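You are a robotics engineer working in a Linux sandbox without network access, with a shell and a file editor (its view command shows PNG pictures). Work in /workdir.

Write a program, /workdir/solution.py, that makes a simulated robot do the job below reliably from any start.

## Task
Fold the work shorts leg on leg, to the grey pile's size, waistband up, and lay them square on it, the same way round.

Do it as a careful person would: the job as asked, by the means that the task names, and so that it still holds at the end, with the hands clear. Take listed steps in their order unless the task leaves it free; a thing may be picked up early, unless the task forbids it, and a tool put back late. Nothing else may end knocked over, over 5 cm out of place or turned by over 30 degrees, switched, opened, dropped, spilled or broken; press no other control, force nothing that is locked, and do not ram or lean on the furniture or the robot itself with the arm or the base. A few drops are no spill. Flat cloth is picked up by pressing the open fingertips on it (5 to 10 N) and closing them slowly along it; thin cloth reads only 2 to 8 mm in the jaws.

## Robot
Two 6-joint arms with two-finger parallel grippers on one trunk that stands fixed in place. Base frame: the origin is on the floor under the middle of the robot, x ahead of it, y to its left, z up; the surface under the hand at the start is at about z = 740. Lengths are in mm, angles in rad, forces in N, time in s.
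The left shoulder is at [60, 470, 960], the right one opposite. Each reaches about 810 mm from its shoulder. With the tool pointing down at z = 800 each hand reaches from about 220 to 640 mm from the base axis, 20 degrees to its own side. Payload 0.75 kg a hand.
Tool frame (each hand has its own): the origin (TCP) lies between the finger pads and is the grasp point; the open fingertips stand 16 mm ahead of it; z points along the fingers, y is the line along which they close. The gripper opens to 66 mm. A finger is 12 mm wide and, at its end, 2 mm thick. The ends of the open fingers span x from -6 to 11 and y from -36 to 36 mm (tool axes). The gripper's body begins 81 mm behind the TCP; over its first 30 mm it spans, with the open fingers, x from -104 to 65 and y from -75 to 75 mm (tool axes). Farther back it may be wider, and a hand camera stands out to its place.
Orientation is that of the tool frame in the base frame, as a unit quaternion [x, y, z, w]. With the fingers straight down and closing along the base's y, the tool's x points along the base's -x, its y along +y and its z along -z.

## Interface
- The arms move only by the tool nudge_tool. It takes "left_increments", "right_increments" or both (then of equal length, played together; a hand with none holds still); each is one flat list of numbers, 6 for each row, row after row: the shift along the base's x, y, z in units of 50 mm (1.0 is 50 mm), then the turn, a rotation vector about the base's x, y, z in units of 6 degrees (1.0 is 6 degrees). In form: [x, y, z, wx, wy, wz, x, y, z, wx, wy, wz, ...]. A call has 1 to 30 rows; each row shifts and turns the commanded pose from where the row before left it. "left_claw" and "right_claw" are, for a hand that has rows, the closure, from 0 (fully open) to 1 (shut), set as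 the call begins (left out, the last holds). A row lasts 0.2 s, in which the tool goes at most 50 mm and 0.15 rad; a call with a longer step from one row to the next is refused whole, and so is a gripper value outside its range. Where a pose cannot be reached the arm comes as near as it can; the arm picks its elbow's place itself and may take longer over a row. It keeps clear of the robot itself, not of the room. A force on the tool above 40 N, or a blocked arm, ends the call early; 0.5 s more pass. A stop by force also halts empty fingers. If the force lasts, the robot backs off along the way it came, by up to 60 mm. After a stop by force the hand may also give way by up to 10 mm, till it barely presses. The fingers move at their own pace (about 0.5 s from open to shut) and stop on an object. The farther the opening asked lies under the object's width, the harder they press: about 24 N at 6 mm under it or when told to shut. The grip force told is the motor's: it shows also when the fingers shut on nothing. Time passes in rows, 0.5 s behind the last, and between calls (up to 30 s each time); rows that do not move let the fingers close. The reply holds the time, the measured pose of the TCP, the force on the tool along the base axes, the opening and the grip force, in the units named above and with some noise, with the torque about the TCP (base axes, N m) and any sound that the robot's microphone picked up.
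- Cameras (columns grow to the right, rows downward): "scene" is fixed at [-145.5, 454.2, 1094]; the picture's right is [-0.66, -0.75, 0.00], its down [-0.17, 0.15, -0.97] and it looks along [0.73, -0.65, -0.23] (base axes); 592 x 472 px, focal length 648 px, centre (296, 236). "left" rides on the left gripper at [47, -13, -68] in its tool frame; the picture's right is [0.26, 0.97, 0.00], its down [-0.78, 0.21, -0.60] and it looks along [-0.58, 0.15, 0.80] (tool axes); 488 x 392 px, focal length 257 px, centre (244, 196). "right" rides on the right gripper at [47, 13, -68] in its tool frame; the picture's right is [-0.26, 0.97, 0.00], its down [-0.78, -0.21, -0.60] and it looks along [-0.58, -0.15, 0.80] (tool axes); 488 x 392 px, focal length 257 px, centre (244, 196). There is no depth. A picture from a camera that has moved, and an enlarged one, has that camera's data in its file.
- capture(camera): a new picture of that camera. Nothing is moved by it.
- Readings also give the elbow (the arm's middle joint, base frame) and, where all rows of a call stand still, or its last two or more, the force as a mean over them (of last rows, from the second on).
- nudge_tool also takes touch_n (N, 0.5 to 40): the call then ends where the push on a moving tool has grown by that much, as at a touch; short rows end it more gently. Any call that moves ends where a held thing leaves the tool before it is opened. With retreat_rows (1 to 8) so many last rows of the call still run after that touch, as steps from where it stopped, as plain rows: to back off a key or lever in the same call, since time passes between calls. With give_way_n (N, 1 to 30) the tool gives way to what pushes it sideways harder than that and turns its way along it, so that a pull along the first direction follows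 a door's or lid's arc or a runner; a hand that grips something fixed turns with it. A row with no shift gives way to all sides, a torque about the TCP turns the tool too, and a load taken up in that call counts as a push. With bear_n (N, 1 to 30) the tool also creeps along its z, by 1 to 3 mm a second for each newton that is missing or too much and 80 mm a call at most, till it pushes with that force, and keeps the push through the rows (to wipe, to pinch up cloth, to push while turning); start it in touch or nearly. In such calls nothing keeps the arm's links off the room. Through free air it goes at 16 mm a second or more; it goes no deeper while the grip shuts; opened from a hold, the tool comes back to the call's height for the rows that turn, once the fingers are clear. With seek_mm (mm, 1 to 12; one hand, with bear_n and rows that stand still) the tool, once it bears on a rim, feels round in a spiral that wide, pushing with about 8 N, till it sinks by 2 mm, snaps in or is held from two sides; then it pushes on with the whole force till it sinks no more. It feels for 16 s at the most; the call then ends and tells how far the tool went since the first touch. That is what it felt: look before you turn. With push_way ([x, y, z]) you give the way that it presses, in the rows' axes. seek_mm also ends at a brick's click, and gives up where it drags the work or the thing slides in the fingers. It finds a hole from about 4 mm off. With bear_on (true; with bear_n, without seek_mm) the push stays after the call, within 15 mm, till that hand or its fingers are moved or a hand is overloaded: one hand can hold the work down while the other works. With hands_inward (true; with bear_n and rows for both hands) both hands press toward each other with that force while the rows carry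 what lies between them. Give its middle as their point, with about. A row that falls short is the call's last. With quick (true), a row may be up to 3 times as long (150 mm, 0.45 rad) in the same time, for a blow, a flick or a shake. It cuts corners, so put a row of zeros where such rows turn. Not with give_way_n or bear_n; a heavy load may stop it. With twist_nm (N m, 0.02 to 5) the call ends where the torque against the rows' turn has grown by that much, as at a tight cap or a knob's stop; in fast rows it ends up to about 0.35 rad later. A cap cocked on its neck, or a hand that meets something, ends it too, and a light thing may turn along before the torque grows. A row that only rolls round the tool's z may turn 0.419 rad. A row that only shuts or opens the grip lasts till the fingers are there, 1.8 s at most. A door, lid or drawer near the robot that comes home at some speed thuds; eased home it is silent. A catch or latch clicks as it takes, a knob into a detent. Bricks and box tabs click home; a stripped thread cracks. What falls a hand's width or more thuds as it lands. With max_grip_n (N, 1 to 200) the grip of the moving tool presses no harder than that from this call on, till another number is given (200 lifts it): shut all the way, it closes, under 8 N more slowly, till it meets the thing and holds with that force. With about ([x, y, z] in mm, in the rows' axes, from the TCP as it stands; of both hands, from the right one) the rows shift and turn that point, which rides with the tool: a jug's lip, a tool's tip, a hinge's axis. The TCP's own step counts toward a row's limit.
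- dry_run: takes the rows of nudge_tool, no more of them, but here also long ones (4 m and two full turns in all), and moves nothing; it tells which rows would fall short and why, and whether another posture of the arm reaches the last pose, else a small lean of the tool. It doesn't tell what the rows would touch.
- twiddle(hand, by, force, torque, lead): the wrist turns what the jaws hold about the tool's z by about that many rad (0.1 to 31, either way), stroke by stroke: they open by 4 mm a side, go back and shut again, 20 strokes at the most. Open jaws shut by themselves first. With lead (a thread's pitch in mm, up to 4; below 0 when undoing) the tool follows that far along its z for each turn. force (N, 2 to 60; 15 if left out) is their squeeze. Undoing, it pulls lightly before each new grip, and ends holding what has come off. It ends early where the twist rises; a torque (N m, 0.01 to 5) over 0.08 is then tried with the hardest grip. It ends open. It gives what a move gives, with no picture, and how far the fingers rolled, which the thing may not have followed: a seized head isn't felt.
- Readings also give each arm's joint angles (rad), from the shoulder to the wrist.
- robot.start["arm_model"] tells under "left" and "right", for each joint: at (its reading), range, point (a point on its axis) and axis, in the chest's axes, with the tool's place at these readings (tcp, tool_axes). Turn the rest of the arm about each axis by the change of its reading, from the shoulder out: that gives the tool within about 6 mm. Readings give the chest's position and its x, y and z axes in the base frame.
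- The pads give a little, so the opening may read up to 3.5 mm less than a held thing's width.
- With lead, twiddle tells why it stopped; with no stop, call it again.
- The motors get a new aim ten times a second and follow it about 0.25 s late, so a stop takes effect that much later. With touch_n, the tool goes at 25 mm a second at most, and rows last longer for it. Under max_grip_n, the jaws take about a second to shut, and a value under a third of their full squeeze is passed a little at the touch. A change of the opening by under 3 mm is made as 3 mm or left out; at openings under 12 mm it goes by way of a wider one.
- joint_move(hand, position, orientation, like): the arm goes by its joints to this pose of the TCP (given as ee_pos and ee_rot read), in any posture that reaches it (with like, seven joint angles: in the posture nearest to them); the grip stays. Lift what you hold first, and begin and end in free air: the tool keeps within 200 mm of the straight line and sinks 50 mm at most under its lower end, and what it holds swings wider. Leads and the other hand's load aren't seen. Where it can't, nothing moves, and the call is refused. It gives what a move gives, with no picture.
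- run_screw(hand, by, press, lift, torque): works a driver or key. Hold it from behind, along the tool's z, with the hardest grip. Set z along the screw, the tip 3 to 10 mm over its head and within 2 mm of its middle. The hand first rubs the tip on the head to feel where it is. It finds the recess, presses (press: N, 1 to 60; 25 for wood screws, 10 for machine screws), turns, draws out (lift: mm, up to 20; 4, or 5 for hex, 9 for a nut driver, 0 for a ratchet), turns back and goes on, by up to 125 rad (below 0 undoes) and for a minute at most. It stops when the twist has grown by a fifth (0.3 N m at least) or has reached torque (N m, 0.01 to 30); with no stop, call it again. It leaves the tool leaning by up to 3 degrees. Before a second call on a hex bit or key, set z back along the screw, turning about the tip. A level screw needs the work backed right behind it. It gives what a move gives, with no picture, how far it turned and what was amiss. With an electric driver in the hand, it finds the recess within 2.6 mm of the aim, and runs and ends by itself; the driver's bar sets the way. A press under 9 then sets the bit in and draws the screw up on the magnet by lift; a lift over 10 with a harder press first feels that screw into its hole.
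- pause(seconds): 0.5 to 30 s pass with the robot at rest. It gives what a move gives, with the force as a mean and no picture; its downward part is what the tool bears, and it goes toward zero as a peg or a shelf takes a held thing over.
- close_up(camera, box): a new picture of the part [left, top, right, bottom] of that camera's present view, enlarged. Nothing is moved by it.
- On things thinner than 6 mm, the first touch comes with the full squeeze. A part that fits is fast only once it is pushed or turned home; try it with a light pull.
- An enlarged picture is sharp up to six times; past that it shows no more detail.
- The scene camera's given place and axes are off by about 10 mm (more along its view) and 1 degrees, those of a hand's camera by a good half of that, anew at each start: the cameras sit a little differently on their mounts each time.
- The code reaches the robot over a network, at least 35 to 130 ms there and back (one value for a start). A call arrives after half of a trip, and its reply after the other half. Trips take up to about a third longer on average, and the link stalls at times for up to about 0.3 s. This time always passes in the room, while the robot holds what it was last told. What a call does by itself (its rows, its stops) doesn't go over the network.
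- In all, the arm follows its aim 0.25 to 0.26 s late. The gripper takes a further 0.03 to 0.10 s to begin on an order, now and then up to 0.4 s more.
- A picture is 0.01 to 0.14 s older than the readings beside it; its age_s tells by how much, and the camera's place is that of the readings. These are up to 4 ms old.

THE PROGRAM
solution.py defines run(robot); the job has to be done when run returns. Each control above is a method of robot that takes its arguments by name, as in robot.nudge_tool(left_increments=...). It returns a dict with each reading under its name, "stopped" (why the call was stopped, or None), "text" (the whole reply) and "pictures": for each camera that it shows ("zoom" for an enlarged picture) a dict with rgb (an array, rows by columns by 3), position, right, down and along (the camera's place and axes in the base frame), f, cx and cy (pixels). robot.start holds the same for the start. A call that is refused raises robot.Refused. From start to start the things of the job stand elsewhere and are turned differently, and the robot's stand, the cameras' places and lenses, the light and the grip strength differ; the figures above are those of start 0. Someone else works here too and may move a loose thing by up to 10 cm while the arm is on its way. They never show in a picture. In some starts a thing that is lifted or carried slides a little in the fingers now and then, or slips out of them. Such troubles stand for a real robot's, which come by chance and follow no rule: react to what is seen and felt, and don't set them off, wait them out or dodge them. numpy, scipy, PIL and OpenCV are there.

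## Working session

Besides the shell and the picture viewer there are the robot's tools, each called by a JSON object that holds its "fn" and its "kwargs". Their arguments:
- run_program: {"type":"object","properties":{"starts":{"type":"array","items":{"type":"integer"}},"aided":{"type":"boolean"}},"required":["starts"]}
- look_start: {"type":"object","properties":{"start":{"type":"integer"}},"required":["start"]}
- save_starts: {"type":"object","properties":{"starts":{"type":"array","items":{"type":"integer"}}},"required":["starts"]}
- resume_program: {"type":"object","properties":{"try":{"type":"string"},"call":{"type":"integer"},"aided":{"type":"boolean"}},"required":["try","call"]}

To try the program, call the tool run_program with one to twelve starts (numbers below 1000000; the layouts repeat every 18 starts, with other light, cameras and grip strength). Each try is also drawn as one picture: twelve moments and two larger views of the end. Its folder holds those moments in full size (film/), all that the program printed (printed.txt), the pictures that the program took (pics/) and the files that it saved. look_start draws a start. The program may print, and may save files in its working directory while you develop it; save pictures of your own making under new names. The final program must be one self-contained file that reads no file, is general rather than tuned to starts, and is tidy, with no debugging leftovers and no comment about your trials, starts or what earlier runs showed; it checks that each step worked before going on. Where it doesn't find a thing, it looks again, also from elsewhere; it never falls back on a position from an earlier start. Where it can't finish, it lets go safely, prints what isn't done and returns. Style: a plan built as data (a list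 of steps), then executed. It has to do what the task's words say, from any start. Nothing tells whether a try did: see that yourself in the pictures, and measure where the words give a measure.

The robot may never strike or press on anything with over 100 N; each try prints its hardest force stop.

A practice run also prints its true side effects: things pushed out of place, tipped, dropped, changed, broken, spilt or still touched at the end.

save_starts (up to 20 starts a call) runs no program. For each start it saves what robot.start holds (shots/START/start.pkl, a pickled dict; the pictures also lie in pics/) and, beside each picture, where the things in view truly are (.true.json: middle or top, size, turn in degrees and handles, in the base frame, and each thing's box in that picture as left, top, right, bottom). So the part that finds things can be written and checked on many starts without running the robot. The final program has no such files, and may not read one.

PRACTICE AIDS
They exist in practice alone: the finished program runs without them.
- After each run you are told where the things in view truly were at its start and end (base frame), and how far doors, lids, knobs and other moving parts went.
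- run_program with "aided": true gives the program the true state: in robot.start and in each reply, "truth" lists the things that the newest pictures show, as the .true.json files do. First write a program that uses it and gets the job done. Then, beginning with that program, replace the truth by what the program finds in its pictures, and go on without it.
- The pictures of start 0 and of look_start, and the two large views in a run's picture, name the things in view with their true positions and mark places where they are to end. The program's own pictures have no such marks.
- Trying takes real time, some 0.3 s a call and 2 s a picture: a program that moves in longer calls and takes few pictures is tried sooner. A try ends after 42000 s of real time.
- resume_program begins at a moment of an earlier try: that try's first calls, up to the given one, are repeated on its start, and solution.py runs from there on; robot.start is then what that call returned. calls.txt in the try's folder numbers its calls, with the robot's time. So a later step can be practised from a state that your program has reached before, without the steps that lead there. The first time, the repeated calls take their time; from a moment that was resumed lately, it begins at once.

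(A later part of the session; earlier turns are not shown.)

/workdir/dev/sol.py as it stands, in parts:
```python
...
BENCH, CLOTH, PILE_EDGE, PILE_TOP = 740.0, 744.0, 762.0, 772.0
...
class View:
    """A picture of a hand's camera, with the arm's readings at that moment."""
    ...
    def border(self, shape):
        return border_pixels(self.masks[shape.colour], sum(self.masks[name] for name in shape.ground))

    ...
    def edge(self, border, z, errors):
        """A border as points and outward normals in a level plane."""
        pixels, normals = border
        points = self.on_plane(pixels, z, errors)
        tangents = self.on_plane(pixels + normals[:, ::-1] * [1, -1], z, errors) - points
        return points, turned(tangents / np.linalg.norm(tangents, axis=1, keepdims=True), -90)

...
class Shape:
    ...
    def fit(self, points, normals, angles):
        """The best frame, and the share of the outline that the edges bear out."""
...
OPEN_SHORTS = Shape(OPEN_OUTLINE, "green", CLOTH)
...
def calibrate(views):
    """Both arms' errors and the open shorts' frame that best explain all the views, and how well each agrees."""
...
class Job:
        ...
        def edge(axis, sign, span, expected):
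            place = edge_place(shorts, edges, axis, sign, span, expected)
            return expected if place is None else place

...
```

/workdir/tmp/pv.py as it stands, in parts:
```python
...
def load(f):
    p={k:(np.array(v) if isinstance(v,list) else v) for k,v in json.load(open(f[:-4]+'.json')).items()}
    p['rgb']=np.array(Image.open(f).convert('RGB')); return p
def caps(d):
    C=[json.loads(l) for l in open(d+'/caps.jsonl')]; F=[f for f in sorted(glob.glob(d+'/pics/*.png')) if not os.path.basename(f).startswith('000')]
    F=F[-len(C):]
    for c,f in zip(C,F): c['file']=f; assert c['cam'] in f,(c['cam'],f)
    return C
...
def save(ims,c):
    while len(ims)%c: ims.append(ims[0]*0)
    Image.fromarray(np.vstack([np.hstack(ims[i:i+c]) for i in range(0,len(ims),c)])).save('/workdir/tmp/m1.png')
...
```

```bash
cd /workdir; sed -n 800,1300p dev/sol.py
```

```text
        station = {RIGHT: (self.junction, fingers_down(shorts.angle - 8, -18))}

        def left_edge():
            return edge_place(shorts, arms.edges(LEFT, OPEN_SHORTS), 1, 1, (15, 115), 215)

        arms.aim(LEFT, shorts.to_base(list(product((0, 130), (190, 240, 290, 400)))), 1080)
        for _ in range(3):
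            if not arms.lower(station):
                raise Unfinished("the hem is out of reach")
            arms.pinch([RIGHT], HEM_FORCE)
            before = left_edge()
            arms.pick_up([RIGHT])
            after = left_edge()
            if arms.width(RIGHT) > HEM_BITE and (None in (before, after) or before - after > 8):
                return
            arms.unpinch(station, HEM_FORCE)
        raise Unfinished("the two legs could not be pinched together")

    def lift_hem(self):
        """Lifts the hem, which draws the waistband within the left hand's reach."""
        arms = self.arms
        arms.rest(LEFT)
        within_reach = SHOULDER[LEFT][0] + np.sqrt(690 ** 2 - (SHOULDER[LEFT][1] - self.shorts.origin[1]) ** 2)
        height = np.clip(980 + (555 - within_reach) / 1.17, 940, 1030)
        high = {RIGHT: stretched(RIGHT, (235, max(self.junction[1], 20), height), leaned(fingers_down(0), 15, 90))}
        arms.move([{RIGHT: (at_height(self.junction, 840), arms.pose(RIGHT)[1])}, high], step=25)
        arms.settle(high, 8)
        self.check_hold([RIGHT], "the hem")

    def check_hold(self, hands, what):
        if any(self.arms.width(hand) < 1.5 for hand in hands):
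            raise Unfinished(f"{what} slipped out of the fingers")

    def find_waistband(self):
        arms = self.arms
        hem = arms.tip(RIGHT)
        guess = Frame(hem[0] + 325, self.shorts.origin[1], 0)
        ends = [(x, y) for x in (-110, -60, -10) for y in (-220, -180, 180, 220)] + [(-30, 0), (30, 0)]
        for height in (1120, 1170, 1080, 1140):
            arms.aim(LEFT, guess.to_base(ends), height, elsewhere=True)
            for _ in range(3):
                neck = waistband_middle(*arms.edges(LEFT, OPEN_SHORTS), hem)
                if neck is None:
                    break
                excess = level_distance(neck.origin, SHOULDER[LEFT]) - 706
                if excess < 0 or arms.tip(RIGHT)[2] > 1060:
                    return neck
                arms.lift([RIGHT], min(excess + 20, 60))
        raise Unfinished("the waistband was not found")

    def pinch_waistband(self):
        """Pinches the front and the back of the waistband in their middle with the left hand."""
        arms = self.arms
        for claw, depth in ((0.25, 30), (0.0, 36), (0.0, 42)):
            neck = self.find_waistband()
            point = neck.at(-depth, 0)
            arms.shift({RIGHT: [np.array([25, 0, -25])]})
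            for skew in (0, -12, -24, -36):
                rotation = level_grip(LEFT, point, neck.angle + skew, skews=range(0, -31, -5))
                if rotation is not None and arms.lower({LEFT: (point, rotation)}, claw=claw):
                    break
            else:
                raise Unfinished("the waistband is out of reach")
            arms.pinch([LEFT], NECK_FORCE)
            arms.pick_up([LEFT])
            self.check_hold([RIGHT], "the hem")
            if arms.width(LEFT) > NECK_BITE:
                return
            arms.move([{LEFT: (point + [0, 0, 8], rotation)}], step=15)
            arms.hold([LEFT], 2, claw=0)
            arms.lift([LEFT], 100)
            arms.shift({RIGHT: [np.array([-25, 0, 25])]})
        raise Unfinished("the waistband could not be pinched")

    def lay_leg_on_leg(self):
        """Lets the halves hang back to back and lays them down sideways, outer edge first."""
        arms = self.arms
        pile = self.pile.to_base(PILE.points)
        for angle in LAY_ANGLE - np.arange(5):
            line = Frame(249, -22 + 0.3 * self.shorts.origin[1], angle + 7)
            if np.linalg.norm(pile - line.to_base([RIDGE, 0]), axis=1).min() > 55:
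                break
        travel = heading(angle + 104)
        ends = {RIGHT: line.at(0, 0, BENCH), LEFT: line.at(RIDGE, 0, BENCH)}

        def station(number):
            tips = {hand: ends[hand] - travel * SIDE_LAY[hand][number][0] + UP * SIDE_LAY[hand][number][1]
                    for hand in HANDS}
            return {RIGHT: stretched(RIGHT, tips[RIGHT], fingers_down(line.angle, -3 * number)),
                    LEFT: stretched(LEFT, tips[LEFT], leaned(fingers_down(line.angle - 10), 30, bearing(-travel)))}

        neck, hanging = arms.tip(LEFT), station(0)
        raised = {LEFT: stretched(LEFT, at_height(neck, 980), fingers_down(8)),
                  RIGHT: stretched(RIGHT, (260, neck[1] - 170, 1045), fingers_down(20))}
        waist_high = {hand: stretched(hand, hanging[hand][0] + offset, hanging[hand][1])
                      for hand, offset in ((LEFT, [0, 0, 135] - 30 * line.ahead), (RIGHT, [0, 0, -20] - 20 * line.ahead))}
        arms.move([raised, waist_high], step=22, wait=3)
        arms.tighten(HANDS)
        arms.move([hanging], step=22)
        arms.settle(hanging, 8)
        arms.hold(HANDS, 4)
        self.check_hold(HANDS, "the shorts")
        arms.move([station(number) for number in range(1, 5)], step=16)
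        arms.move([station(5)], step=12)
        arms.hold(HANDS, 2, claw=0.6)
        arms.shift({RIGHT: [heading(angle + 62) * 28], LEFT: [travel * 22 + [0, 0, 26]]}, step=15)
        arms.shift({RIGHT: [np.array([10, 10, 120])], LEFT: [np.array([0, 0, 100])]})
        arms.hold(HANDS, 1, claw=0)
        arms.rest(LEFT)
        self.shorts, _ = arms.locate(RIGHT, HALVED_SHORTS, Frame.through((40, -70), line.origin, angle))

    def parking_place(self):
        """The nearest place for the halved shorts that is clear of the pile's berth and of other things."""
        arms, line = self.arms, Frame(*self.berth.origin, PARK_ANGLE)
        aside = clearance(line, self.berth) - 20
        places = [Frame(*line.to_base([ahead, aside]), PARK_ANGLE) for ahead in range(-300, -80, 4)]
        places = [place for place in places if 568 < level_distance(place.at(215, -243), SHOULDER[RIGHT]) < 612]
        arms.aim(RIGHT, places[0].to_base(list(product((-20, 40, 200), (-150, -250, -340)))), 1080)
        clutter = arms.clutter(RIGHT)

        def covered(place):
            return (abs(place.to_local(clutter) - (146, -225)) < (154, 115)).all(1).sum() // 5

        return min(places, key=covered)

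    def make_room(self):
        """Slides the halved shorts out of the pile's berth; a short stroke back takes out the bend that this makes."""
        arms, place = self.arms, self.parking_place()

        def turn_missed(contact):
            middle = (self.shorts.angle + place.angle) / 2
            way = turned(place.to_base(contact) - self.shorts.to_base(contact), -middle)
            arm = np.subtract(contact, (228, -142))
            turn = np.degrees((arm[0] * way[1] - arm[1] * way[0]) / (165 ** 2 + arm @ arm))
            return abs(self.shorts.angle + turn - place.angle)

        for _ in range(3):
            contact = min(((x, -215) for x in range(100, 301, 5)), key=turn_missed)
            start, end = self.shorts.at(*contact, CLOTH + 3), place.at(*contact, CLOTH + 3)
            points = [*np.linspace(start, end - OVERSHOOT * place.left, 4), end + 3 * place.left]
            yaws = [*np.linspace(self.shorts.angle, place.angle, 4), place.angle]
            path = [(point, level_grip(RIGHT, point, yaw, range(10, 56, 2))) for point, yaw in zip(points, yaws)]
            if any(rotation is None for _, rotation in path):
                break
            if arms.lower({RIGHT: path[0]}, (HALVED_SHORTS, self.shorts)):
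                arms.slide(RIGHT, [path[1:-1], path[-1:]], TOW_FORCE)
            self.shorts, _ = arms.locate(RIGHT, HALVED_SHORTS, place)
            if clearance(self.shorts, self.berth) > 4:
                return
        raise Unfinished("there is no room for the pile beside the shorts")

    def push(self, frames, offsets):
        """Pushes the pile through frames with the left hand's open fingertips, which glide on the bench."""
        arms = self.arms
        way = int(np.sign(frames[-1].origin[1] - frames[0].origin[1]))
        edge = PUSHED_EDGE[way]
        along = np.clip((offsets.min() + offsets.max()) / 2 - 5, edge.least, edge.most)

        def pose(frame, gap=0):
            tip = frame.at(along, -way * (edge.distance + gap), BENCH)
            rotations = [fingers_down(frame.angle + 90 * way, lean) for lean in range(20, -21, -2)]
            return tip, next((r for r in rotations if reachable(LEFT, tip, r, 588)), rotations[-1])

        if arms.lower({LEFT: pose(frames[0], gap=22)}, (self.top, self.pile)):
            arms.slide(LEFT, [[pose(frame) for frame in frames]], 2, frames[-1].left * -way * 15)
        else:
            arms.lift([LEFT], 100)

    def push_pile(self, goals):
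        """Pushes the pile in stages toward the best of some goals, each of which has a cost, and looks after each."""
        way = int(np.sign(goals[0][0].origin[1] - self.pile.origin[1]))
        for _ in range(5):
            pile = self.pile
            nearest = min((goal for goal, _ in goals),
                          key=lambda goal: abs(goal.to_local(pile.origin)[0]) + 2 * abs(goal.angle - pile.angle))
            distance = way * pile.to_local(nearest.origin)[1]
            if distance < 16:
                break
            straight = Frame(*pile.to_base(turned([0, way * distance], PUSHED_EDGE[way].slant)), pile.angle)
            frames, offsets = push_path(pile, best_goal(pile, goals) if distance > 75 else straight)
            count = 5 if distance > 220 or distance > 150 and np.ptp(offsets) > 56 else 9
            self.push(frames[:count], offsets[:count])
            seen = self.arms.locate(LEFT, self.top, frames[count - 1], views=1)[0]
            self.pile = Frame(*seen.to_base(self.seat.origin), seen.angle + self.seat.angle)

    def fetch_pile(self):
        """Slides the pile to its berth."""
        arms, berth = self.arms, self.berth
        arms.rest(RIGHT)
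        self.home = self.pile = arms.locate(LEFT, PILE, self.pile)[0]
        goals = [goal for goal in berths(berth.angle) if clearance(self.shorts, goal[0]) > 2]
        self.push_pile(goals)
        if np.linalg.norm(self.pile.origin - berth.origin) > 60:
            raise Unfinished("the pile did not reach the middle of the bench")

    def fold_station(self, depth):
        """Looks at the halved shorts and gives the poses for pinching both ends of the second fold line."""
        shorts, edges = self.arms.locate(RIGHT, HALVED_SHORTS, self.shorts)

        def edge(axis, sign, span, expected):
            place = edge_place(shorts, edges, axis, sign, span, expected)
            return expected if place is None else place

        fold = edge(0, 1, (-150, -20), LENGTH) - FOLDED_LENGTH
        seam, outer = edge(1, 1, (fold, fold + 90), 0), edge(1, -1, (fold - 20, fold + 45), -283)
        self.shorts, self.grips = shorts, {LEFT: -SEAM_DEPTH, RIGHT: outer + depth - seam}
        station = {}
        for hand, leans in ((RIGHT, range(PICK_LEAN, 0, -2)), (LEFT, range(18, 50, 2))):
            point = shorts.at(fold, seam + self.grips[hand], CLOTH + 4)
            yaw = shorts.angle + 90 * SIDE[hand]
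            station[hand] = point, level_grip(hand, point, yaw, leans, range(0, -25 * SIDE[hand], -2 * SIDE[hand]))
            if station[hand][1] is None:
                raise Unfinished("the fold line is out of reach")
            self.skews[hand] = wrapped(bearing(station[hand][1].apply([0, 1, 0])) - 90 - yaw)
        return station

    def pinch_fold_line(self):
        """Pinches both plies at both ends of the second fold line."""
        arms = self.arms
        for depth in EDGE_DEPTHS:
            arms.rest(LEFT)
            station = self.fold_station(depth)
            if arms.lower(station, (HALVED_SHORTS, self.shorts)):
                arms.pinch(HANDS, FOLD_FORCE)
                arms.pick_up(HANDS)
                if all(arms.width(hand) > FOLD_BITE for hand in HANDS):
                    return
                arms.unpinch(station, FOLD_FORCE)
        raise Unfinished("the fold line could not be pinched")

    def lay_on_pile(self):
        """Lifts the shorts by the fold line and drapes them on the pile, waistband first."""
        arms, pile = self.arms, self.pile
        drop = FOLDED_LENGTH - HALF_OPENING

        def station(frame, x, z, aside=0, roll=0, leans=(0, 24)):
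            for short in range(0, 60, 4):
                poses = {hand: carrying(hand, frame.at(x, SEAM_AT + self.grips[hand] - aside - short, z),
                                        frame.angle + self.skews[hand], lean, roll) for hand, lean in zip(HANDS, leans)}
                if poses[RIGHT] and poses[LEFT]:
                    return poses
            raise Unfinished("the pile is out of reach")

        def laying(height, behind=0, aside=0):
            return station(pile, WAIST_AT - drop + height + behind, PILE_TOP + LAY_HEIGHT + height, aside,
                           LAY_ROLL * (1 - height / drop))

        here = Frame.through((0, SEAM_AT + self.grips[LEFT]), arms.tip(LEFT), self.shorts.angle)
        hanging = laying(drop + 12, LAY_PATH[0][1] - 12, LAY_PATH[0][2])
        arms.move([station(here, 0, z, leans=(18, 30)) for z in (900, PILE_TOP + drop + 45)], step=25)
        arms.tighten(HANDS)
        arms.move([hanging], step=20)
        arms.settle(hanging, 5)
        arms.hold(HANDS, 6)
        self.check_hold(HANDS, "the shorts")
        arms.move([laying(*waypoint) for waypoint in LAY_PATH], step=14)
        arms.move([laying(0)], step=10)
        arms.settle(laying(0), 5)
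        arms.hold(HANDS, 2, claw=0.7)
        back = -pile.ahead * 28
        arms.shift({hand: [back + [0, 0, 8], back + [0, 0, 130]] for hand in HANDS}, step=14)
        arms.hold(HANDS, 1, claw=0)
        arms.rest(RIGHT)

    def inspect_stack(self):
        """Measures how the folded shorts lie on the pile."""
        shorts, (points, _) = self.arms.locate(LEFT, FOLDED_SHORTS, self.pile)
        self.top, self.seat = FOLDED_SHORTS, Frame(*shorts.to_local(self.pile.origin), self.pile.angle - shorts.angle)
        overhang = np.percentile((abs(self.pile.to_local(points)) - PILE_HALF_SIZE).max(1), 97)
        if overhang > 20 or np.linalg.norm(self.seat.origin) > 25 or abs(self.seat.angle) > 8:
            print("Not done: the shorts lie on the pile, but not square within its edges.")

    def return_pile(self):
        """Slides the loaded pile back to where it stood, but clear of the robot and of the bench's edge."""
        home = self.home
        x, y = np.clip(362, home.origin[0], home.origin[0] + 20), home.origin[1] - 4
        self.push_pile([(Frame(x + dx, y, home.angle + turn), 1.5 * abs(dx) + 1.2 * abs(turn))
                        for dx in range(-24, 25, 4) for turn in range(-18, 19, 2)])
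        if np.linalg.norm(self.pile.origin - home.origin) > 45:
            raise Unfinished("the pile is not back in its place")

    def withdraw(self):
        """Sets down anything held and takes both hands clear."""
        arms = self.arms
        holding = [hand for hand in HANDS if arms.width(hand) < 20]
        if holding:
            height = max(0, min(arms.tip(hand)[2] for hand in holding) - 850)
            arms.shift({hand: [-height * UP] for hand in holding})
        arms.hold(HANDS, 3, claw=0)
        for hand in HANDS:
            with suppress(arms.robot.Refused):
                arms.rest(hand)


PLAN = [
    ("find the shorts", Job.survey),
    ("find the pile", Job.find_pile),
    ("bring the legs together", Job.close_legs),
    ("take the hem", Job.pinch_hem),
    ("lift the hem", Job.lift_hem),
    ("take the waistband", Job.pinch_waistband),
    ("lay leg on leg", Job.lay_leg_on_leg),
    ("make room for the pile", Job.make_room),
    ("fetch the pile", Job.fetch_pile),
    ("take the second fold line", Job.pinch_fold_line),
    ("lay the shorts on the pile", Job.lay_on_pile),
    ("check the stack", Job.inspect_stack),
    ("put the pile back", Job.return_pile),
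]


def run(robot):
    job = Job(robot)
    for number, (_, step) in enumerate(PLAN):
        try:
            step(job)
        except (Unfinished, robot.Refused) as trouble:
            print(f"Stopped: {trouble}. Not done:", "; ".join(name for name, _ in PLAN[number:]))
            break
    job.withdraw()
```

```bash
cd /workdir; cat dev/hooks.py; cat tmp/mk.sh; cat dev/mock2.py; ls runs | tail -20; ls runs/042_start107 runs/042_start107/pics | head -80; cat runs/042_start107/log.txt | head -30
```

```text
# ======== development hooks (not part of the final program)
import json, pickle, traceback
np.set_printoptions(precision=1, suppress=True, linewidth=200)
def log(*a):
    with open('log.txt','a') as f: print(*a,file=f)
Frame.__repr__=lambda s:'(%.0f,%.0f,%.1f)'%(*s.origin,s.angle)
LAYOUT={0:(378.1,176.9),1:(335.6,108.5),2:(335.4,109.5),3:(318.1,154.3),4:(423.7,249.8),5:(311.9,165.7),6:(387.7,316.0),7:(332.1,120.1),8:(330.4,123.2),9:(335.5,109.3),10:(326.3,134.6),11:(367.8,198.1),12:(328.8,127.9),13:(328.6,128.8),14:(327.8,129.8),15:(323.9,140.3),16:(273.6,91.3),17:(434.5,233.2)}
ZS={1:1007.5,2:1044.9,9:1016.3,12:1046.6,13:992.1,14:1009.7}
VARIANTS={}; STOP=None; RESUME=None; CUR={}
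def level(A,h,r):
    y=A.pose(h)[1].apply([0,1,0]); ax=np.cross(y,[0,0,1])
    return 'roll=%.1f M=%.2f'%(np.degrees(y[2]),np.dot(r[h+'_moment'],ax))
class Spy:
    def __init__(s,r): s.r=r; s.start=r.start; s.Refused=r.Refused; s.n=0; s.truth={}
    def call(s,name,**a):
        s.n+=1; r=getattr(s.r,name)(**a)
        for t in r.get('truth') or []: s.truth[t['name']+('L' if t['name']=='folded shorts' and t['centre'][2]<755 else '')]=t
        if name=='capture':
            with open('caps.jsonl','a') as f: f.write(json.dumps({'n':s.n,'cam':a['camera'],'step':CUR.get('step'),'errors':CUR['job'].arms.errors,**{k:v for k,v in {**CUR['job'].arms.reply,**r}.items() if k not in('pictures','text')}},default=lambda o:np.array(o).tolist())+'\n')
        if name in('nudge_tool','joint_move'):
            A=CUR['job'].arms; old=A.reply; A.reply=r; hs=[h for h in HANDS if h+'_increments' in a or a.get('hand')==h]
            tag=','.join('%s=%s'%(k,v) for k,v in a.items() if k in('bear_n','max_grip_n',hs[0]+'_claw'))
            log('#%d t=%.0f %s %s'%(s.n,r['time'],name[0],tag),*['%s %s F=%s w=%s g=%s'%(h[0],A.tip(h),np.array(r[h+'_wrist_force']).round(),r[h+'_width'],r[h+'_gripper_force']) for h in hs],*([level(A,h,r) for h in hs] if 'bear_n' in a or CUR.get('lv') else []),r['stopped'] or '',*['SHORT '+l[:200] for l in r['text'].split('\n') if 'out of reach' in l]); A.reply=old
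        return r
    def __getattr__(s,name): return lambda **a:s.call(name,**a)
def tell(tag=''):
    T=CUR['spy'].truth; t=T.get('work shorts')
    if t and tag!='low': log('   TRUTH',tag,np.array(t['own_corners']).astype(int).tolist(),'neck',t['neck'],'top',t['top_z'],'open',t['lies_open'],'piles',[(*T[k]['centre'][:2],T[k]['yaw']+90) for k in('folded shorts','folded shortsL') if k in T])
    if t and 'folded shorts' in T and tag in('END','the shorts') and CUR['step'] not in('lay_leg_on_leg',):
        F=Frame(*T['folded shorts']['centre'][:2],T['folded shorts']['yaw']+90); f=lambda p:np.rint(F.to_local(np.array(p))).astype(int).tolist()
        log('   INPILE',tag,'corners',f(t['corners']),'own',f(t['own_corners']),'neck',f(t['neck']),'top',t['top_z'])
def spy_on(cls,name,show):
    f=getattr(cls,name)
    def g(*a,**k):
        r=f(*a,**k); show(r,*a,**k); return r
    setattr(cls,name,g)
spy_on(Arms,'locate',lambda r,s,h,sh,g,**k:(log('   LOCATED',sh.colour,r[0],'guess',g),tell()))
spy_on(Shape,'fit',lambda r,s,p,*a:CUR.get('step')!='survey' and log('   fit',s.colour,len(p),r[0],round(r[1],2)))
spy_on(Arms,'settle',lambda r,s,st,*a:log('   settled',*['%s want %s err %s %s'%(h[0],p[0],s.tip(h)-p[0],np.degrees((s.pose(h)[1]*p[1].inv()).as_rotvec())) for h,p in st.items()]))
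spy_on(Job,'find_waistband',lambda r,s:(log('   NECK',r),tell()))
def held(r,s,*a):
    s.arms.robot.capture(camera='scene'); tell(a[1])
    if CUR['step']=='lay_on_pile': s.arms.snap(LEFT)
    if CUR['step']=='lay_leg_on_leg': probe(s,'hang')
def probe(job,tag):
    A=job.arms; A.snap(LEFT); t=CUR['spy'].truth.get('work shorts'); l,r=A.tip(LEFT),A.tip(RIGHT); a=bearing(l-r)
    f=lambda p,o:[int(x) for x in (*turned((np.array(p)-o)[:2],-a),p[2]-o[2])]
    if t: log('   PROBE %-8s'%tag,'waist',*[f(p,l) for p in t['own_corners'][2:]],'neck',f(t['neck'],l),'hem',*[f(p,r) for p in t['own_corners'][:2]],'span',int(np.linalg.norm(l-r)),'w',A.width(LEFT),A.width(RIGHT))
def halved(r,s):
    t=CUR['spy'].truth.get('work shorts')
    if t: log('   HALVED',s.shorts,np.rint(s.shorts.to_local(np.array(t['own_corners']))).astype(int).tolist(),'neck',s.shorts.to_local(t['neck']).round(),'top',t['top_z'])
spy_on(Job,'lay_leg_on_leg',halved); spy_on(Job,'make_room',halved)
spy_on(Job,'check_hold',held)
spy_on(Job,'parking_place',lambda r,s:log('   PLACE',r,round(level_distance(r.at(215,-243),SHOULDER[RIGHT]))))
spy_on(Job,'pinch_fold_line',lambda r,s:log('   GRIPS',s.grips,s.skews))
spy_on(Arms,'lower',lambda r,s,st,*a,**k:log('   lowered',r))
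spy_on(Arms,'unpinch',lambda r,s,*a:log('   UNPINCH'))
spy_on(Arms,'pick_up',lambda r,s,*a:log('   PICKED',[s.width(h) for h in a[0]]))
_ep=edge_place
def edge_place(*a):
    r=_ep(*a); log('   EDGE',a[2:],r); return r
_ed=Arms.edges
def _edges(s,h,sh): CUR['edges']=_ed(s,h,sh); return CUR['edges']
Arms.edges=_edges
def seen(r,s,h,sh,f):
    p,n=CUR['edges']; c=np.linalg.norm(p-s.tip(h)[:2],axis=1)<250
    log('   SIGHT',CUR['step'],r,c.sum(),*([round(sh.match(f,p[c],n[c],g)[1].mean(),2) for g in (22,12)] if c.any() else []))
spy_on(Arms,'still_there',seen)
_lo=Arms.locate
def _locate(s,*a,**k): CUR['loc']=_lo(s,*a,**k); return CUR['loc']
Arms.locate=_locate
spy_on(Job,'inspect_stack',lambda r,s:log('   SEAT',s.seat,'extent',np.percentile(s.pile.to_local(CUR['loc'][1][0]),[1,99],axis=0).round().tolist(),'overhang',np.percentile((abs(s.pile.to_local(CUR['loc'][1][0]))-PILE_HALF_SIZE).max(1),97).round()))
spy_on(Job,'lay_on_pile',lambda r,s:(s.arms.robot.capture(camera='scene'),tell('END')))
spy_on(Job,'push',lambda r,s,fr,of:log('   PUSH',fr[0],fr[-1],of.round()))
spy_on(Job,'survey',lambda r,s:log('   CAL',s.shorts,s.arms.errors))
spy_on(Job,'find_pile',lambda r,s:log('   BERTH',s.pile,s.berth))
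def run(robot):
    spy=Spy(robot); job=Job(spy); CUR.update(spy=spy,job=job); first=0
    p=robot.start['left_ee_pos']; k=min(LAYOUT,key=lambda i:abs(np.array(LAYOUT[i])-p[:2]).sum()+abs(ZS.get(i,p[2])-p[2]))
    if RESUME:
        import base64; first,k,st,job.arms.errors=pickle.loads(base64.b64decode(RESUME))
        job.__dict__.update({a:Frame(*b[1:]) if isinstance(b,tuple) and b[0]=='F' else b for a,b in st.items()})
        if first>11: job.top=FOLDED_SHORTS
        job.skews=job.skews or {}; job.grips=job.grips or {}
    globals().update(VARIANTS.get(k,{})); log('START',k,VARIANTS.get(k))
    for i,(name,step) in list(enumerate(PLAN))[first:]:
        CUR['step']=step.__name__; log('STEP',i,step.__name__,'after call',spy.n)
        pickle.dump((i,k,{a:('F',*b.origin,b.angle) if isinstance(b,Frame) else b for a,b in job.__dict__.items() if a not in('arms','top')},job.arms.errors),open('state%d.pkl'%i,'wb'))
        try: getattr(job,step.__name__)()
        except (Unfinished,robot.Refused) as e: log('FAIL',e); print('FAIL',name,e); break
        except Exception: log('CRASH',traceback.format_exc()); print('CRASH',name); break
        if step.__name__==STOP:
            if STOP=='lay_on_pile':
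                A=job.arms; A.robot.capture(camera='scene')
                for pts in ([(139,-160),(-139,-160),(0,-190),(60,-160),(139,0),(-139,0)],[(139,160),(-139,160),(0,190),(139,0),(-139,0),(139,-40)]): A.aim(LEFT,job.pile.to_base(pts)); A.snap(LEFT)
                tell('END')
            return
    CUR['step']='withdraw'; job.withdraw(); spy.capture(camera='scene'); tell('END'); log('HOME',job.home,job.pile)
#!/bin/sh
cd /workdir; cat dev/sol.py dev/hooks.py $1 > solution.py
"""kinematic stand-in with flat synthetic pictures: python3 dev/mock2.py start.."""
import sys,os; sys.path.insert(0,'/workdir/dev')
from mock import *
import cv2
class M2(Mock):
    def __init__(s,k,m):
        super().__init__(k); s.m=m; t=[t for t in s.truth if t['name']=='work shorts'][0]; o=np.mean(t['own_corners'][:2],0); s.o=o
        P=base.PILE[k]; s.pile=m.Frame(P[0],P[1],P[2]+90); s.green=m.Frame(o[0],o[1],0).to_base(m.OPEN_OUTLINE)
        for h in SH: s.q[h]=m.read_joints(h,s.start)
    def reply(s):
        r=super().reply()
        for h in SH: g=-1 if h=='left' else 1; q=s.q[h]; r[h+'_joint angles']=[g*q[0],q[1],0,q[2],g*q[3],q[4],g*q[5]]
        return r
    def capture(s,camera):
        r=s.reply(); m=s.m
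        if camera=='scene': return r
        p,R=s.p[camera]; off,mt=m.camera_mount(camera); c=p+R.apply(off+m.TIP); A=R.as_matrix()@mt
        U,V=np.meshgrid(np.arange(488)+.5,np.arange(392)+.5); D=np.stack([(U-244)/257,(V-196)/257,U*0+1],-1)@A.T; im=np.zeros((392,488,3),'u1')+np.array([110,115,125],'u1')
        for poly,z,col in (([(s.o[0]-38,-900),(s.o[0]+630,-900),(s.o[0]+630,720+s.o[1]),(s.o[0]-38,720+s.o[1])],740,(190,155,105)),(s.pile.to_base(m.PILE_OUTLINE),762,(100,108,118)),(s.green,getattr(s,'gz',744),(100,115,85))):
            X=c[:2]+D[...,:2]*((z-c[2])/np.minimum(D[...,2:],-1e-3)); T=cv2.fillPoly(np.zeros((2000,2000),'u1'),[np.rint(np.array(poly)+[500,1000]).astype('i4')],1)
            im[cv2.remap(T,(X[...,0]+500).astype('f4'),(X[...,1]+1000).astype('f4'),cv2.INTER_NEAREST)>0]=col
        F=cv2.fillPoly(np.zeros((392,488),'u1'),[np.array([(0,125),(145,131),(144,160),(40,392),(0,392)]),np.array([(333,175),(488,250),(488,392),(360,392),(320,198)])],1)>0
        im[F if camera=='left' else F[:,::-1]]=(22,22,24)
        r['pictures']={camera:dict(rgb=im,position=c,right=A[:,0],down=A[:,1],along=A[:,2],f=257.,cx=244.,cy=196.)}; return r
    def nudge_tool(s,**a):
        if a.get('bear_n') and not any(np.any(a.get(h+'_increments',[0])) for h in SH):
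            for h in SH:
                if h+'_increments' in a: p,R=s.p[h]; s.p[h]=(p+[0,0,744-(p+R.apply([0,0,16]))[2]],R)
        return super().nudge_tool(**a)
os.chdir('/workdir/tmp')
for k in sys.argv[1:]:
    sp=importlib.util.spec_from_file_location('sol','/workdir/solution.py'); m=importlib.util.module_from_spec(sp); sp.loader.exec_module(m)
    if os.path.exists('log.txt'): os.remove('log.txt')
    print('start',k); r=M2(int(k),m)
    def after(cls,name,f): m.spy_on(cls,name,f)
    def pulled(_,j):
        hem=j.arms.tip('right'); d=m.unit(r.o[:2]+[480,0]-hem[:2]); r.green=m.Frame.through((480,0),hem[:2]+d*(323-1.17*(hem[2]-980)),m.bearing(d)).to_base(m.OPEN_OUTLINE)
    after(m.Job,'lift_hem',pulled)
    loc=m.Arms.locate
    def locate(s,h,shape,guess,**kw):
        if shape is m.HALVED_SHORTS: r.green=guess.to_base(np.minimum(m.HALVED_OUTLINE,[452,0]))
        if shape is m.FOLDED_SHORTS: r.green=r.pile.to_base(m.FOLDED_OUTLINE); r.gz=788
        return loc(s,h,shape,guess,**kw)
    m.Arms.locate=locate
    after(m.Job,'push',lambda _,j,fr,of:setattr(r,'pile',m.Frame(*fr[-1].origin,fr[-1].angle+4*(fr[-1].origin[1]>fr[0].origin[1])))); after(m.Job,'lay_on_pile',lambda _,j:setattr(r,'green',r.green*0))
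    m.run(r); print('  time',round(r.t),'calls',r.n)
    for l in open('log.txt'):
        if l.startswith(('FAIL','CRASH','   BERTH')) or os.environ.get('V') and not l.startswith(('#','   TRUTH','   settled')): print(l.rstrip()[:200])
        if l.startswith('CRASH'): os.system('tail -12 log.txt')
os.system('rm -f caps.jsonl state*.pkl')
041_start77
041_start78
041_start79
041_start81
041_start84
041_start86
041_start88
041_start89
042_start100
042_start101
042_start103
042_start106
042_start107
042_start90
042_start91
042_start93
042_start94
042_start96
042_start97
042_start99
runs/042_start107:
calls.txt
caps.jsonl
film
film.png
log.txt
pics
printed.txt
solution.py
state0.pkl

runs/042_start107/pics:
000_left.json
000_left.png
000_right.json
000_right.png
000_scene.json
000_scene.png
003_right.json
003_right.png
006_right.json
006_right.png
008_right.json
008_right.png
010_right.json
010_right.png
013_right.json
013_right.png
016_left.json
016_left.png
019_left.json
019_left.png
021_left.json
021_left.png
024_left.json
024_left.png
026_left.json
026_left.png
030_right.json
030_right.png
032_right.json
032_right.png
035_right.json
035_right.png
037_right.json
037_right.png
039_right.json
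039_right.png
043_left.json
043_left.png
045_left.json
045_left.png
048_left.json
048_left.png
050_left.json
050_left.png
053_left.json
053_left.png
057_right.json
057_right.png
059_right.json
059_right.png
062_right.json
062_right.png
064_right.json
064_right.png
066_right.json
066_right.png
070_left.json
070_left.png
072_left.json
072_left.png
075_left.json
075_left.png
077_left.json
077_left.png
080_left.json
080_left.png
085_scene.json
085_scene.png
START 4 None
STEP 0 survey after call 0
#1 t=1 j  l [331.8 469.3 994.9] F=[ 4. -1.  1.] w=66.0 g=0.1 
#2 t=5 j  r [ 416.8  -41.4 1037.1] F=[2. 5. 0.] w=66.0 g=0.1 
#4 t=7 j  r [ 375.4 -220.5  953.7] F=[1. 3. 0.] w=66.0 g=0.2 
#6 t=10 j  r [ 437.8 -121.8  915.2] F=[-3. -2.  0.] w=66.0 g=0.1 
#8 t=11 j  r [288.8 -47.7 935.7] F=[-3. -4. -0.] w=66.0 g=0.0 
#10 t=14 j  r [ 425.8 -122.3 1045.3] F=[-4. -7. -3.] w=66.0 g=0.1 
#12 t=16 j  r [ 330.6 -400.1  994.9] F=[4. 0. 1.] w=66.0 g=0.1 
#13 t=19 j  l [ 407.7  241.2 1045.1] F=[-2.  2. -2.] w=66.0 g=0.0 
#15 t=21 j  l [364.4 162.9 948.2] F=[-2.  4. -1.] w=66.0 g=0.1 
#17 t=23 j  l [290.1 113.3 931.7] F=[ 2. -3.  1.] w=66.0 g=0.0 
#19 t=24 j  l [441.4 133.2 922.3] F=[ 0. -1.  1.] w=66.0 g=0.1 
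#21 t=28 j  l [ 415.7   69.9 1011.7] F=[ 4. -4.  0.] w=66.0 g=0.0 
#23 t=31 j  l [331.3 469.  995.2] F=[3. 1. 0.] w=66.0 g=0.1 
#24 t=34 j  r [ 413.   -45.8 1044.7] F=[-2. -3. -1.] w=66.0 g=0.1 
#26 t=36 j  r [ 374.9 -219.8  953.5] F=[ 2.  4. -0.] w=66.0 g=0.1 
#28 t=39 j  r [ 438.  -122.1  915.1] F=[-3. -2.  0.] w=66.0 g=0.0 
#30 t=41 j  r [288.3 -47.5 935.9] F=[-2. -4. -0.] w=66.0 g=0.1 
#32 t=43 j  r [ 426.5 -122.6 1045.4] F=[-4. -7. -3.] w=66.0 g=0.0 
#34 t=46 j  r [ 330.8 -399.9  995. ] F=[3. 1. 1.] w=66.0 g=0.1 
#35 t=48 j  l [ 408.3  241.5 1045.9] F=[-2.  2. -1.] w=66.0 g=0.0 
#37 t=50 j  l [364.9 163.2 947.9] F=[-4.  6. -1.] w=66.0 g=0.1 
#39 t=52 j  l [289.4 112.9 931.1] F=[ 3. -4. -0.] w=66.0 g=0.0 
#41 t=54 j  l [441.5 133.3 921.9] F=[ 0. -1.  1.] w=66.0 g=0.1 
#43 t=57 j  l [ 415.4   69.8 1012.1] F=[ 3. -3.  0.] w=66.0 g=0.0 
#45 t=60 j  l [331.2 469.6 994.7] F=[ 3. -1.  1.] w=66.0 g=0.1 
#46 t=63 j  r [ 413.2  -45.4 1045. ] F=[-2. -3. -2.] w=66.0 g=0.0 
#48 t=65 j  r [ 375.2 -220.2  953.9] F=[2. 2. 0.] w=66.0 g=0.0 
#50 t=68 j  r [ 438.  -121.9  915.5] F=[-4. -2. -0.] w=66.0 g=0.0 
```

```bash
cd /workdir; cat tmp/pv.py; cat tmp/x3.py; cat tmp/gv.py; cat tmp/lw.sh
```

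```text
"""pv.py cols rundir:n[:z] ... : calibrated top views in the true pile frame (or BOX=base), with truth overlays"""
import sys,json,glob,os; sys.path.insert(0,'/workdir/dev'); sys.path.insert(0,'/workdir/tmp')
from sol import *
from PIL import Image
def load(f):
    p={k:(np.array(v) if isinstance(v,list) else v) for k,v in json.load(open(f[:-4]+'.json')).items()}
    p['rgb']=np.array(Image.open(f).convert('RGB')); return p
def caps(d):
    C=[json.loads(l) for l in open(d+'/caps.jsonl')]; F=[f for f in sorted(glob.glob(d+'/pics/*.png')) if not os.path.basename(f).startswith('000')]
    F=F[-len(C):]
    for c,f in zip(C,F): c['file']=f; assert c['cam'] in f,(c['cam'],f)
    return C
def T(c,name): return sorted([t for t in c.get('truth') or [] if t['name']==name],key=lambda t:-t['centre'][2])
def pileframe(c):
    P=T(c,'folded shorts'); return Frame(*P[0]['centre'][:2],P[0]['yaw']+90) if P else None
def top(c,F,z,box=(-200,200,-220,220),s=1.0):
    v=View(c['cam'],load(c['file']),c); e=np.array(c['errors'][c['cam']])
    U,V=np.meshgrid(np.arange(0,489,8.),np.arange(0,393,8.)); px=np.c_[U.ravel(),V.ravel()]
    L=F.to_local(v.on_plane(px,z,e)); ok=np.abs(L).max(1)<900
    to=lambda L:np.c_[(box[3]-np.atleast_2d(L)[:,1])/s,(box[1]-np.atleast_2d(L)[:,0])/s]
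    H=cv2.findHomography(px[ok]-.5,to(L[ok]))[0]
    im=cv2.warpPerspective(v.rgb,H,(int((box[3]-box[2])/s),int((box[1]-box[0])/s)),flags=cv2.INTER_CUBIC)
    im=np.clip(im*(150/np.percentile(im,80)),0,255).astype('u1')
    for t,col in zip(T(c,'folded shorts'),((255,255,0),(255,128,0))):
        f=Frame(*t['centre'][:2],t['yaw']+90); cv2.polylines(im,[np.rint(to(F.to_local(f.to_base([(139,158.5),(-139,158.5),(-139,-158.5),(139,-158.5)])))).astype('i4')],True,col,1)
    for t in T(c,'work shorts'):
        for p,col in [(p,(255,0,255)) for p in t['corners']]+[(p,(255,0,0)) for p in t['own_corners']]+[(t['neck'],(0,255,255))]:
            cv2.circle(im,tuple(int(x) for x in to(F.to_local(p))[0]),3,col,-1)
    cv2.putText(im,c['file'][5:].replace('/pics',''),(5,12),0,.4,(255,255,255))
    return im
def save(ims,c):
    while len(ims)%c: ims.append(ims[0]*0)
    Image.fromarray(np.vstack([np.hstack(ims[i:i+c]) for i in range(0,len(ims),c)])).save('/workdir/tmp/m1.png')
if __name__=='__main__':
    ims=[]
    for a in sys.argv[2:]:
        d,n,*z=a.split(':'); c=[c for c in caps('runs/'+d) if c['n']==int(n)][0]
        ims.append(top(c,pileframe(c),float(z[0]) if z else 785,s=0.85))
    save(ims,int(sys.argv[1]))
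"""x3.py RUNDIR...: geometry of second fold from logs"""
import sys,re,ast; sys.path.insert(0,'/workdir/tmp')
from pv import *
np.set_printoptions(precision=0,suppress=True,linewidth=250)
def tips(l): 
    r=re.findall(r' ([lr]) \[([^\]]*)\] F',l); return {a:np.array(b.split(),float) for a,b in r}
def truth(l):
    m=re.search(r'(\[\[.*\]\]) neck (\[.*?\]) top.*piles (\[.*\])',l); return [np.array(ast.literal_eval(g),float) for g in m.groups()]
for d in sys.argv[1:]:
    L=open('runs/'+d+'/log.txt').read().split('\n')
    i8=[i for i,l in enumerate(L) if l.startswith('STEP 8')]; i9=[i for i,l in enumerate(L) if l.startswith('STEP 9')]
    if not i9: continue
    print(d)
    if i8:
        S=L[i8[0]:i9[0]]; loc=[l for l in S if 'LOCATED' in l][0]; F=Frame(*map(float,re.search(r'\(([^)]*)\)',loc).group(1).split(',')))
        oc,nk,pl=truth([l for l in S if 'TRUTH' in l][0]); t=tips([l for l in S if 'max_grip_n=19' in l][0])
        print('  pinch  L',F.to_local(t['l']),'R',F.to_local(t['r']),'neck',F.to_local(nk),'waist',F.to_local(oc[2:]).mean(0),'hem',*F.to_local(oc[:2]),'ang',F.angle)
    S=L[i9[0]:]; k=[i for i,l in enumerate(S) if 'TRUTH the shorts' in l][0]; oc,nk,pl=truth(S[k]); P=Frame(*pl[0]); t=tips([l for l in S[:k] if l.startswith('#')][-1])
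    f=lambda p:np.r_[P.to_local(p),p[2]-772]
    print('  hang   L',f(t['l']),'R',f(t['r']),'neck',f(nk),'waist',f(oc[2]),f(oc[3]),'hem',f(oc[0]),f(oc[1]),'pile',pl[0])
    t=tips([l for l in S if 'claw=0.7' in l][0]); oc,nk,pl=truth([l for l in S if 'TRUTH END' in l][0]); P=Frame(*pl[0])
    print('  laid   L',f(t['l']),'R',f(t['r']),'neck',f(nk),'waist',f(oc[2]),f(oc[3]),'hem',f(oc[0]),f(oc[1]),'pile',pl[0])
"""gv.py STEPS RUNDIR... : right-camera top views in the garment's true frame (hem corner mean / neck), with ideal outline"""
import sys,re; sys.path.insert(0,'/workdir/tmp')
from pv import *
ims=[]
for d in sys.argv[2:]:
    C=[c for c in caps('runs/'+d) if c['cam']=='right' and c['right_ee_pos'][2]>930]
    H=re.findall(r'HALVED \(([-\d.]+),([-\d.]+),([-\d.]+)\)',open('runs/'+d+'/log.txt').read())
    for st in sys.argv[1].split():
        L=[c for c in C if c['step']==st]; F=Frame(*map(float,H[0 if st=='lay_leg_on_leg' else -1]))
        box=(-30,520,-350,60); s=1.5
        im=top(L[0],F,746,box,s); o=np.array(HALVED_OUTLINE,float)
        cv2.polylines(im,[np.rint(np.c_[(box[3]-o[:,1])/s,(box[1]-o[:,0])/s]).astype('i4')],True,(0,0,255),1); ims.append(im)
save(ims,6)
#!/bin/sh
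# lw.sh RUNDIR...: first and last view of the stack in the pile frame
cd /workdir; python3 - "$@" <<'P'
import sys; sys.path.insert(0,'tmp')
from pv import *
ims=[]
for d in sys.argv[1:]:
    R=[c for c in caps('runs/'+d) if c['cam']=='left' and c['step'] in('inspect_stack','return_pile') and pileframe(c)]
    ims+=[top(c,pileframe(c),788,(-185,185,-200,200),1.0) for c in (R[0],R[-1])]
save(ims,4)
P
```

```bash
cd /workdir; cat > tmp/sv.py <<'E'
import sys; sys.path.insert(0,'/workdir/tmp')
from pv import *
d='runs/'+sys.argv[1]
C=[c for c in caps(d) if c['step']=='survey' and c['cam']!='scene'][:10]
V=[View(c['cam'],load(c['file']),c) for c in C]
e,f,a=calibrate(V); print(np.round(a,2), f and (f.origin,f.angle))
ims=[]
for v in V:
    im=v.rgb.copy(); p,n=v.border(OPEN_SHORTS); 
    print(v.hand,len(p),OPEN_SHORTS.fit(*v.edge((p[::3],n[::3]),CLOTH,np.zeros(13)),range(-24,25,3))[1])
    m=np.dstack([v.masks['wood']*160,v.masks['green']*200,v.masks['grey']*255]).astype('u1')
    for q in p.astype(int): im[min(q[1],391),min(q[0],487)]=(255,0,0)
    ims+=[cv2.resize(im,None,fx=.75,fy=.75),cv2.resize(m,None,fx=.75,fy=.75)]
save(ims,4)
E
python3 tmp/sv.py 042_start107
```

```text
[0.] None
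right 862 0.5506382978723404
right 765 0.5080851063829788
right 710 0.2672340425531915
right 1185 0.3608510638297872
right 729 0.5523404255319149
left 0 0.0
left 0 0.0
left 0 0.0
left 0 0.0
left 0 0.0
```

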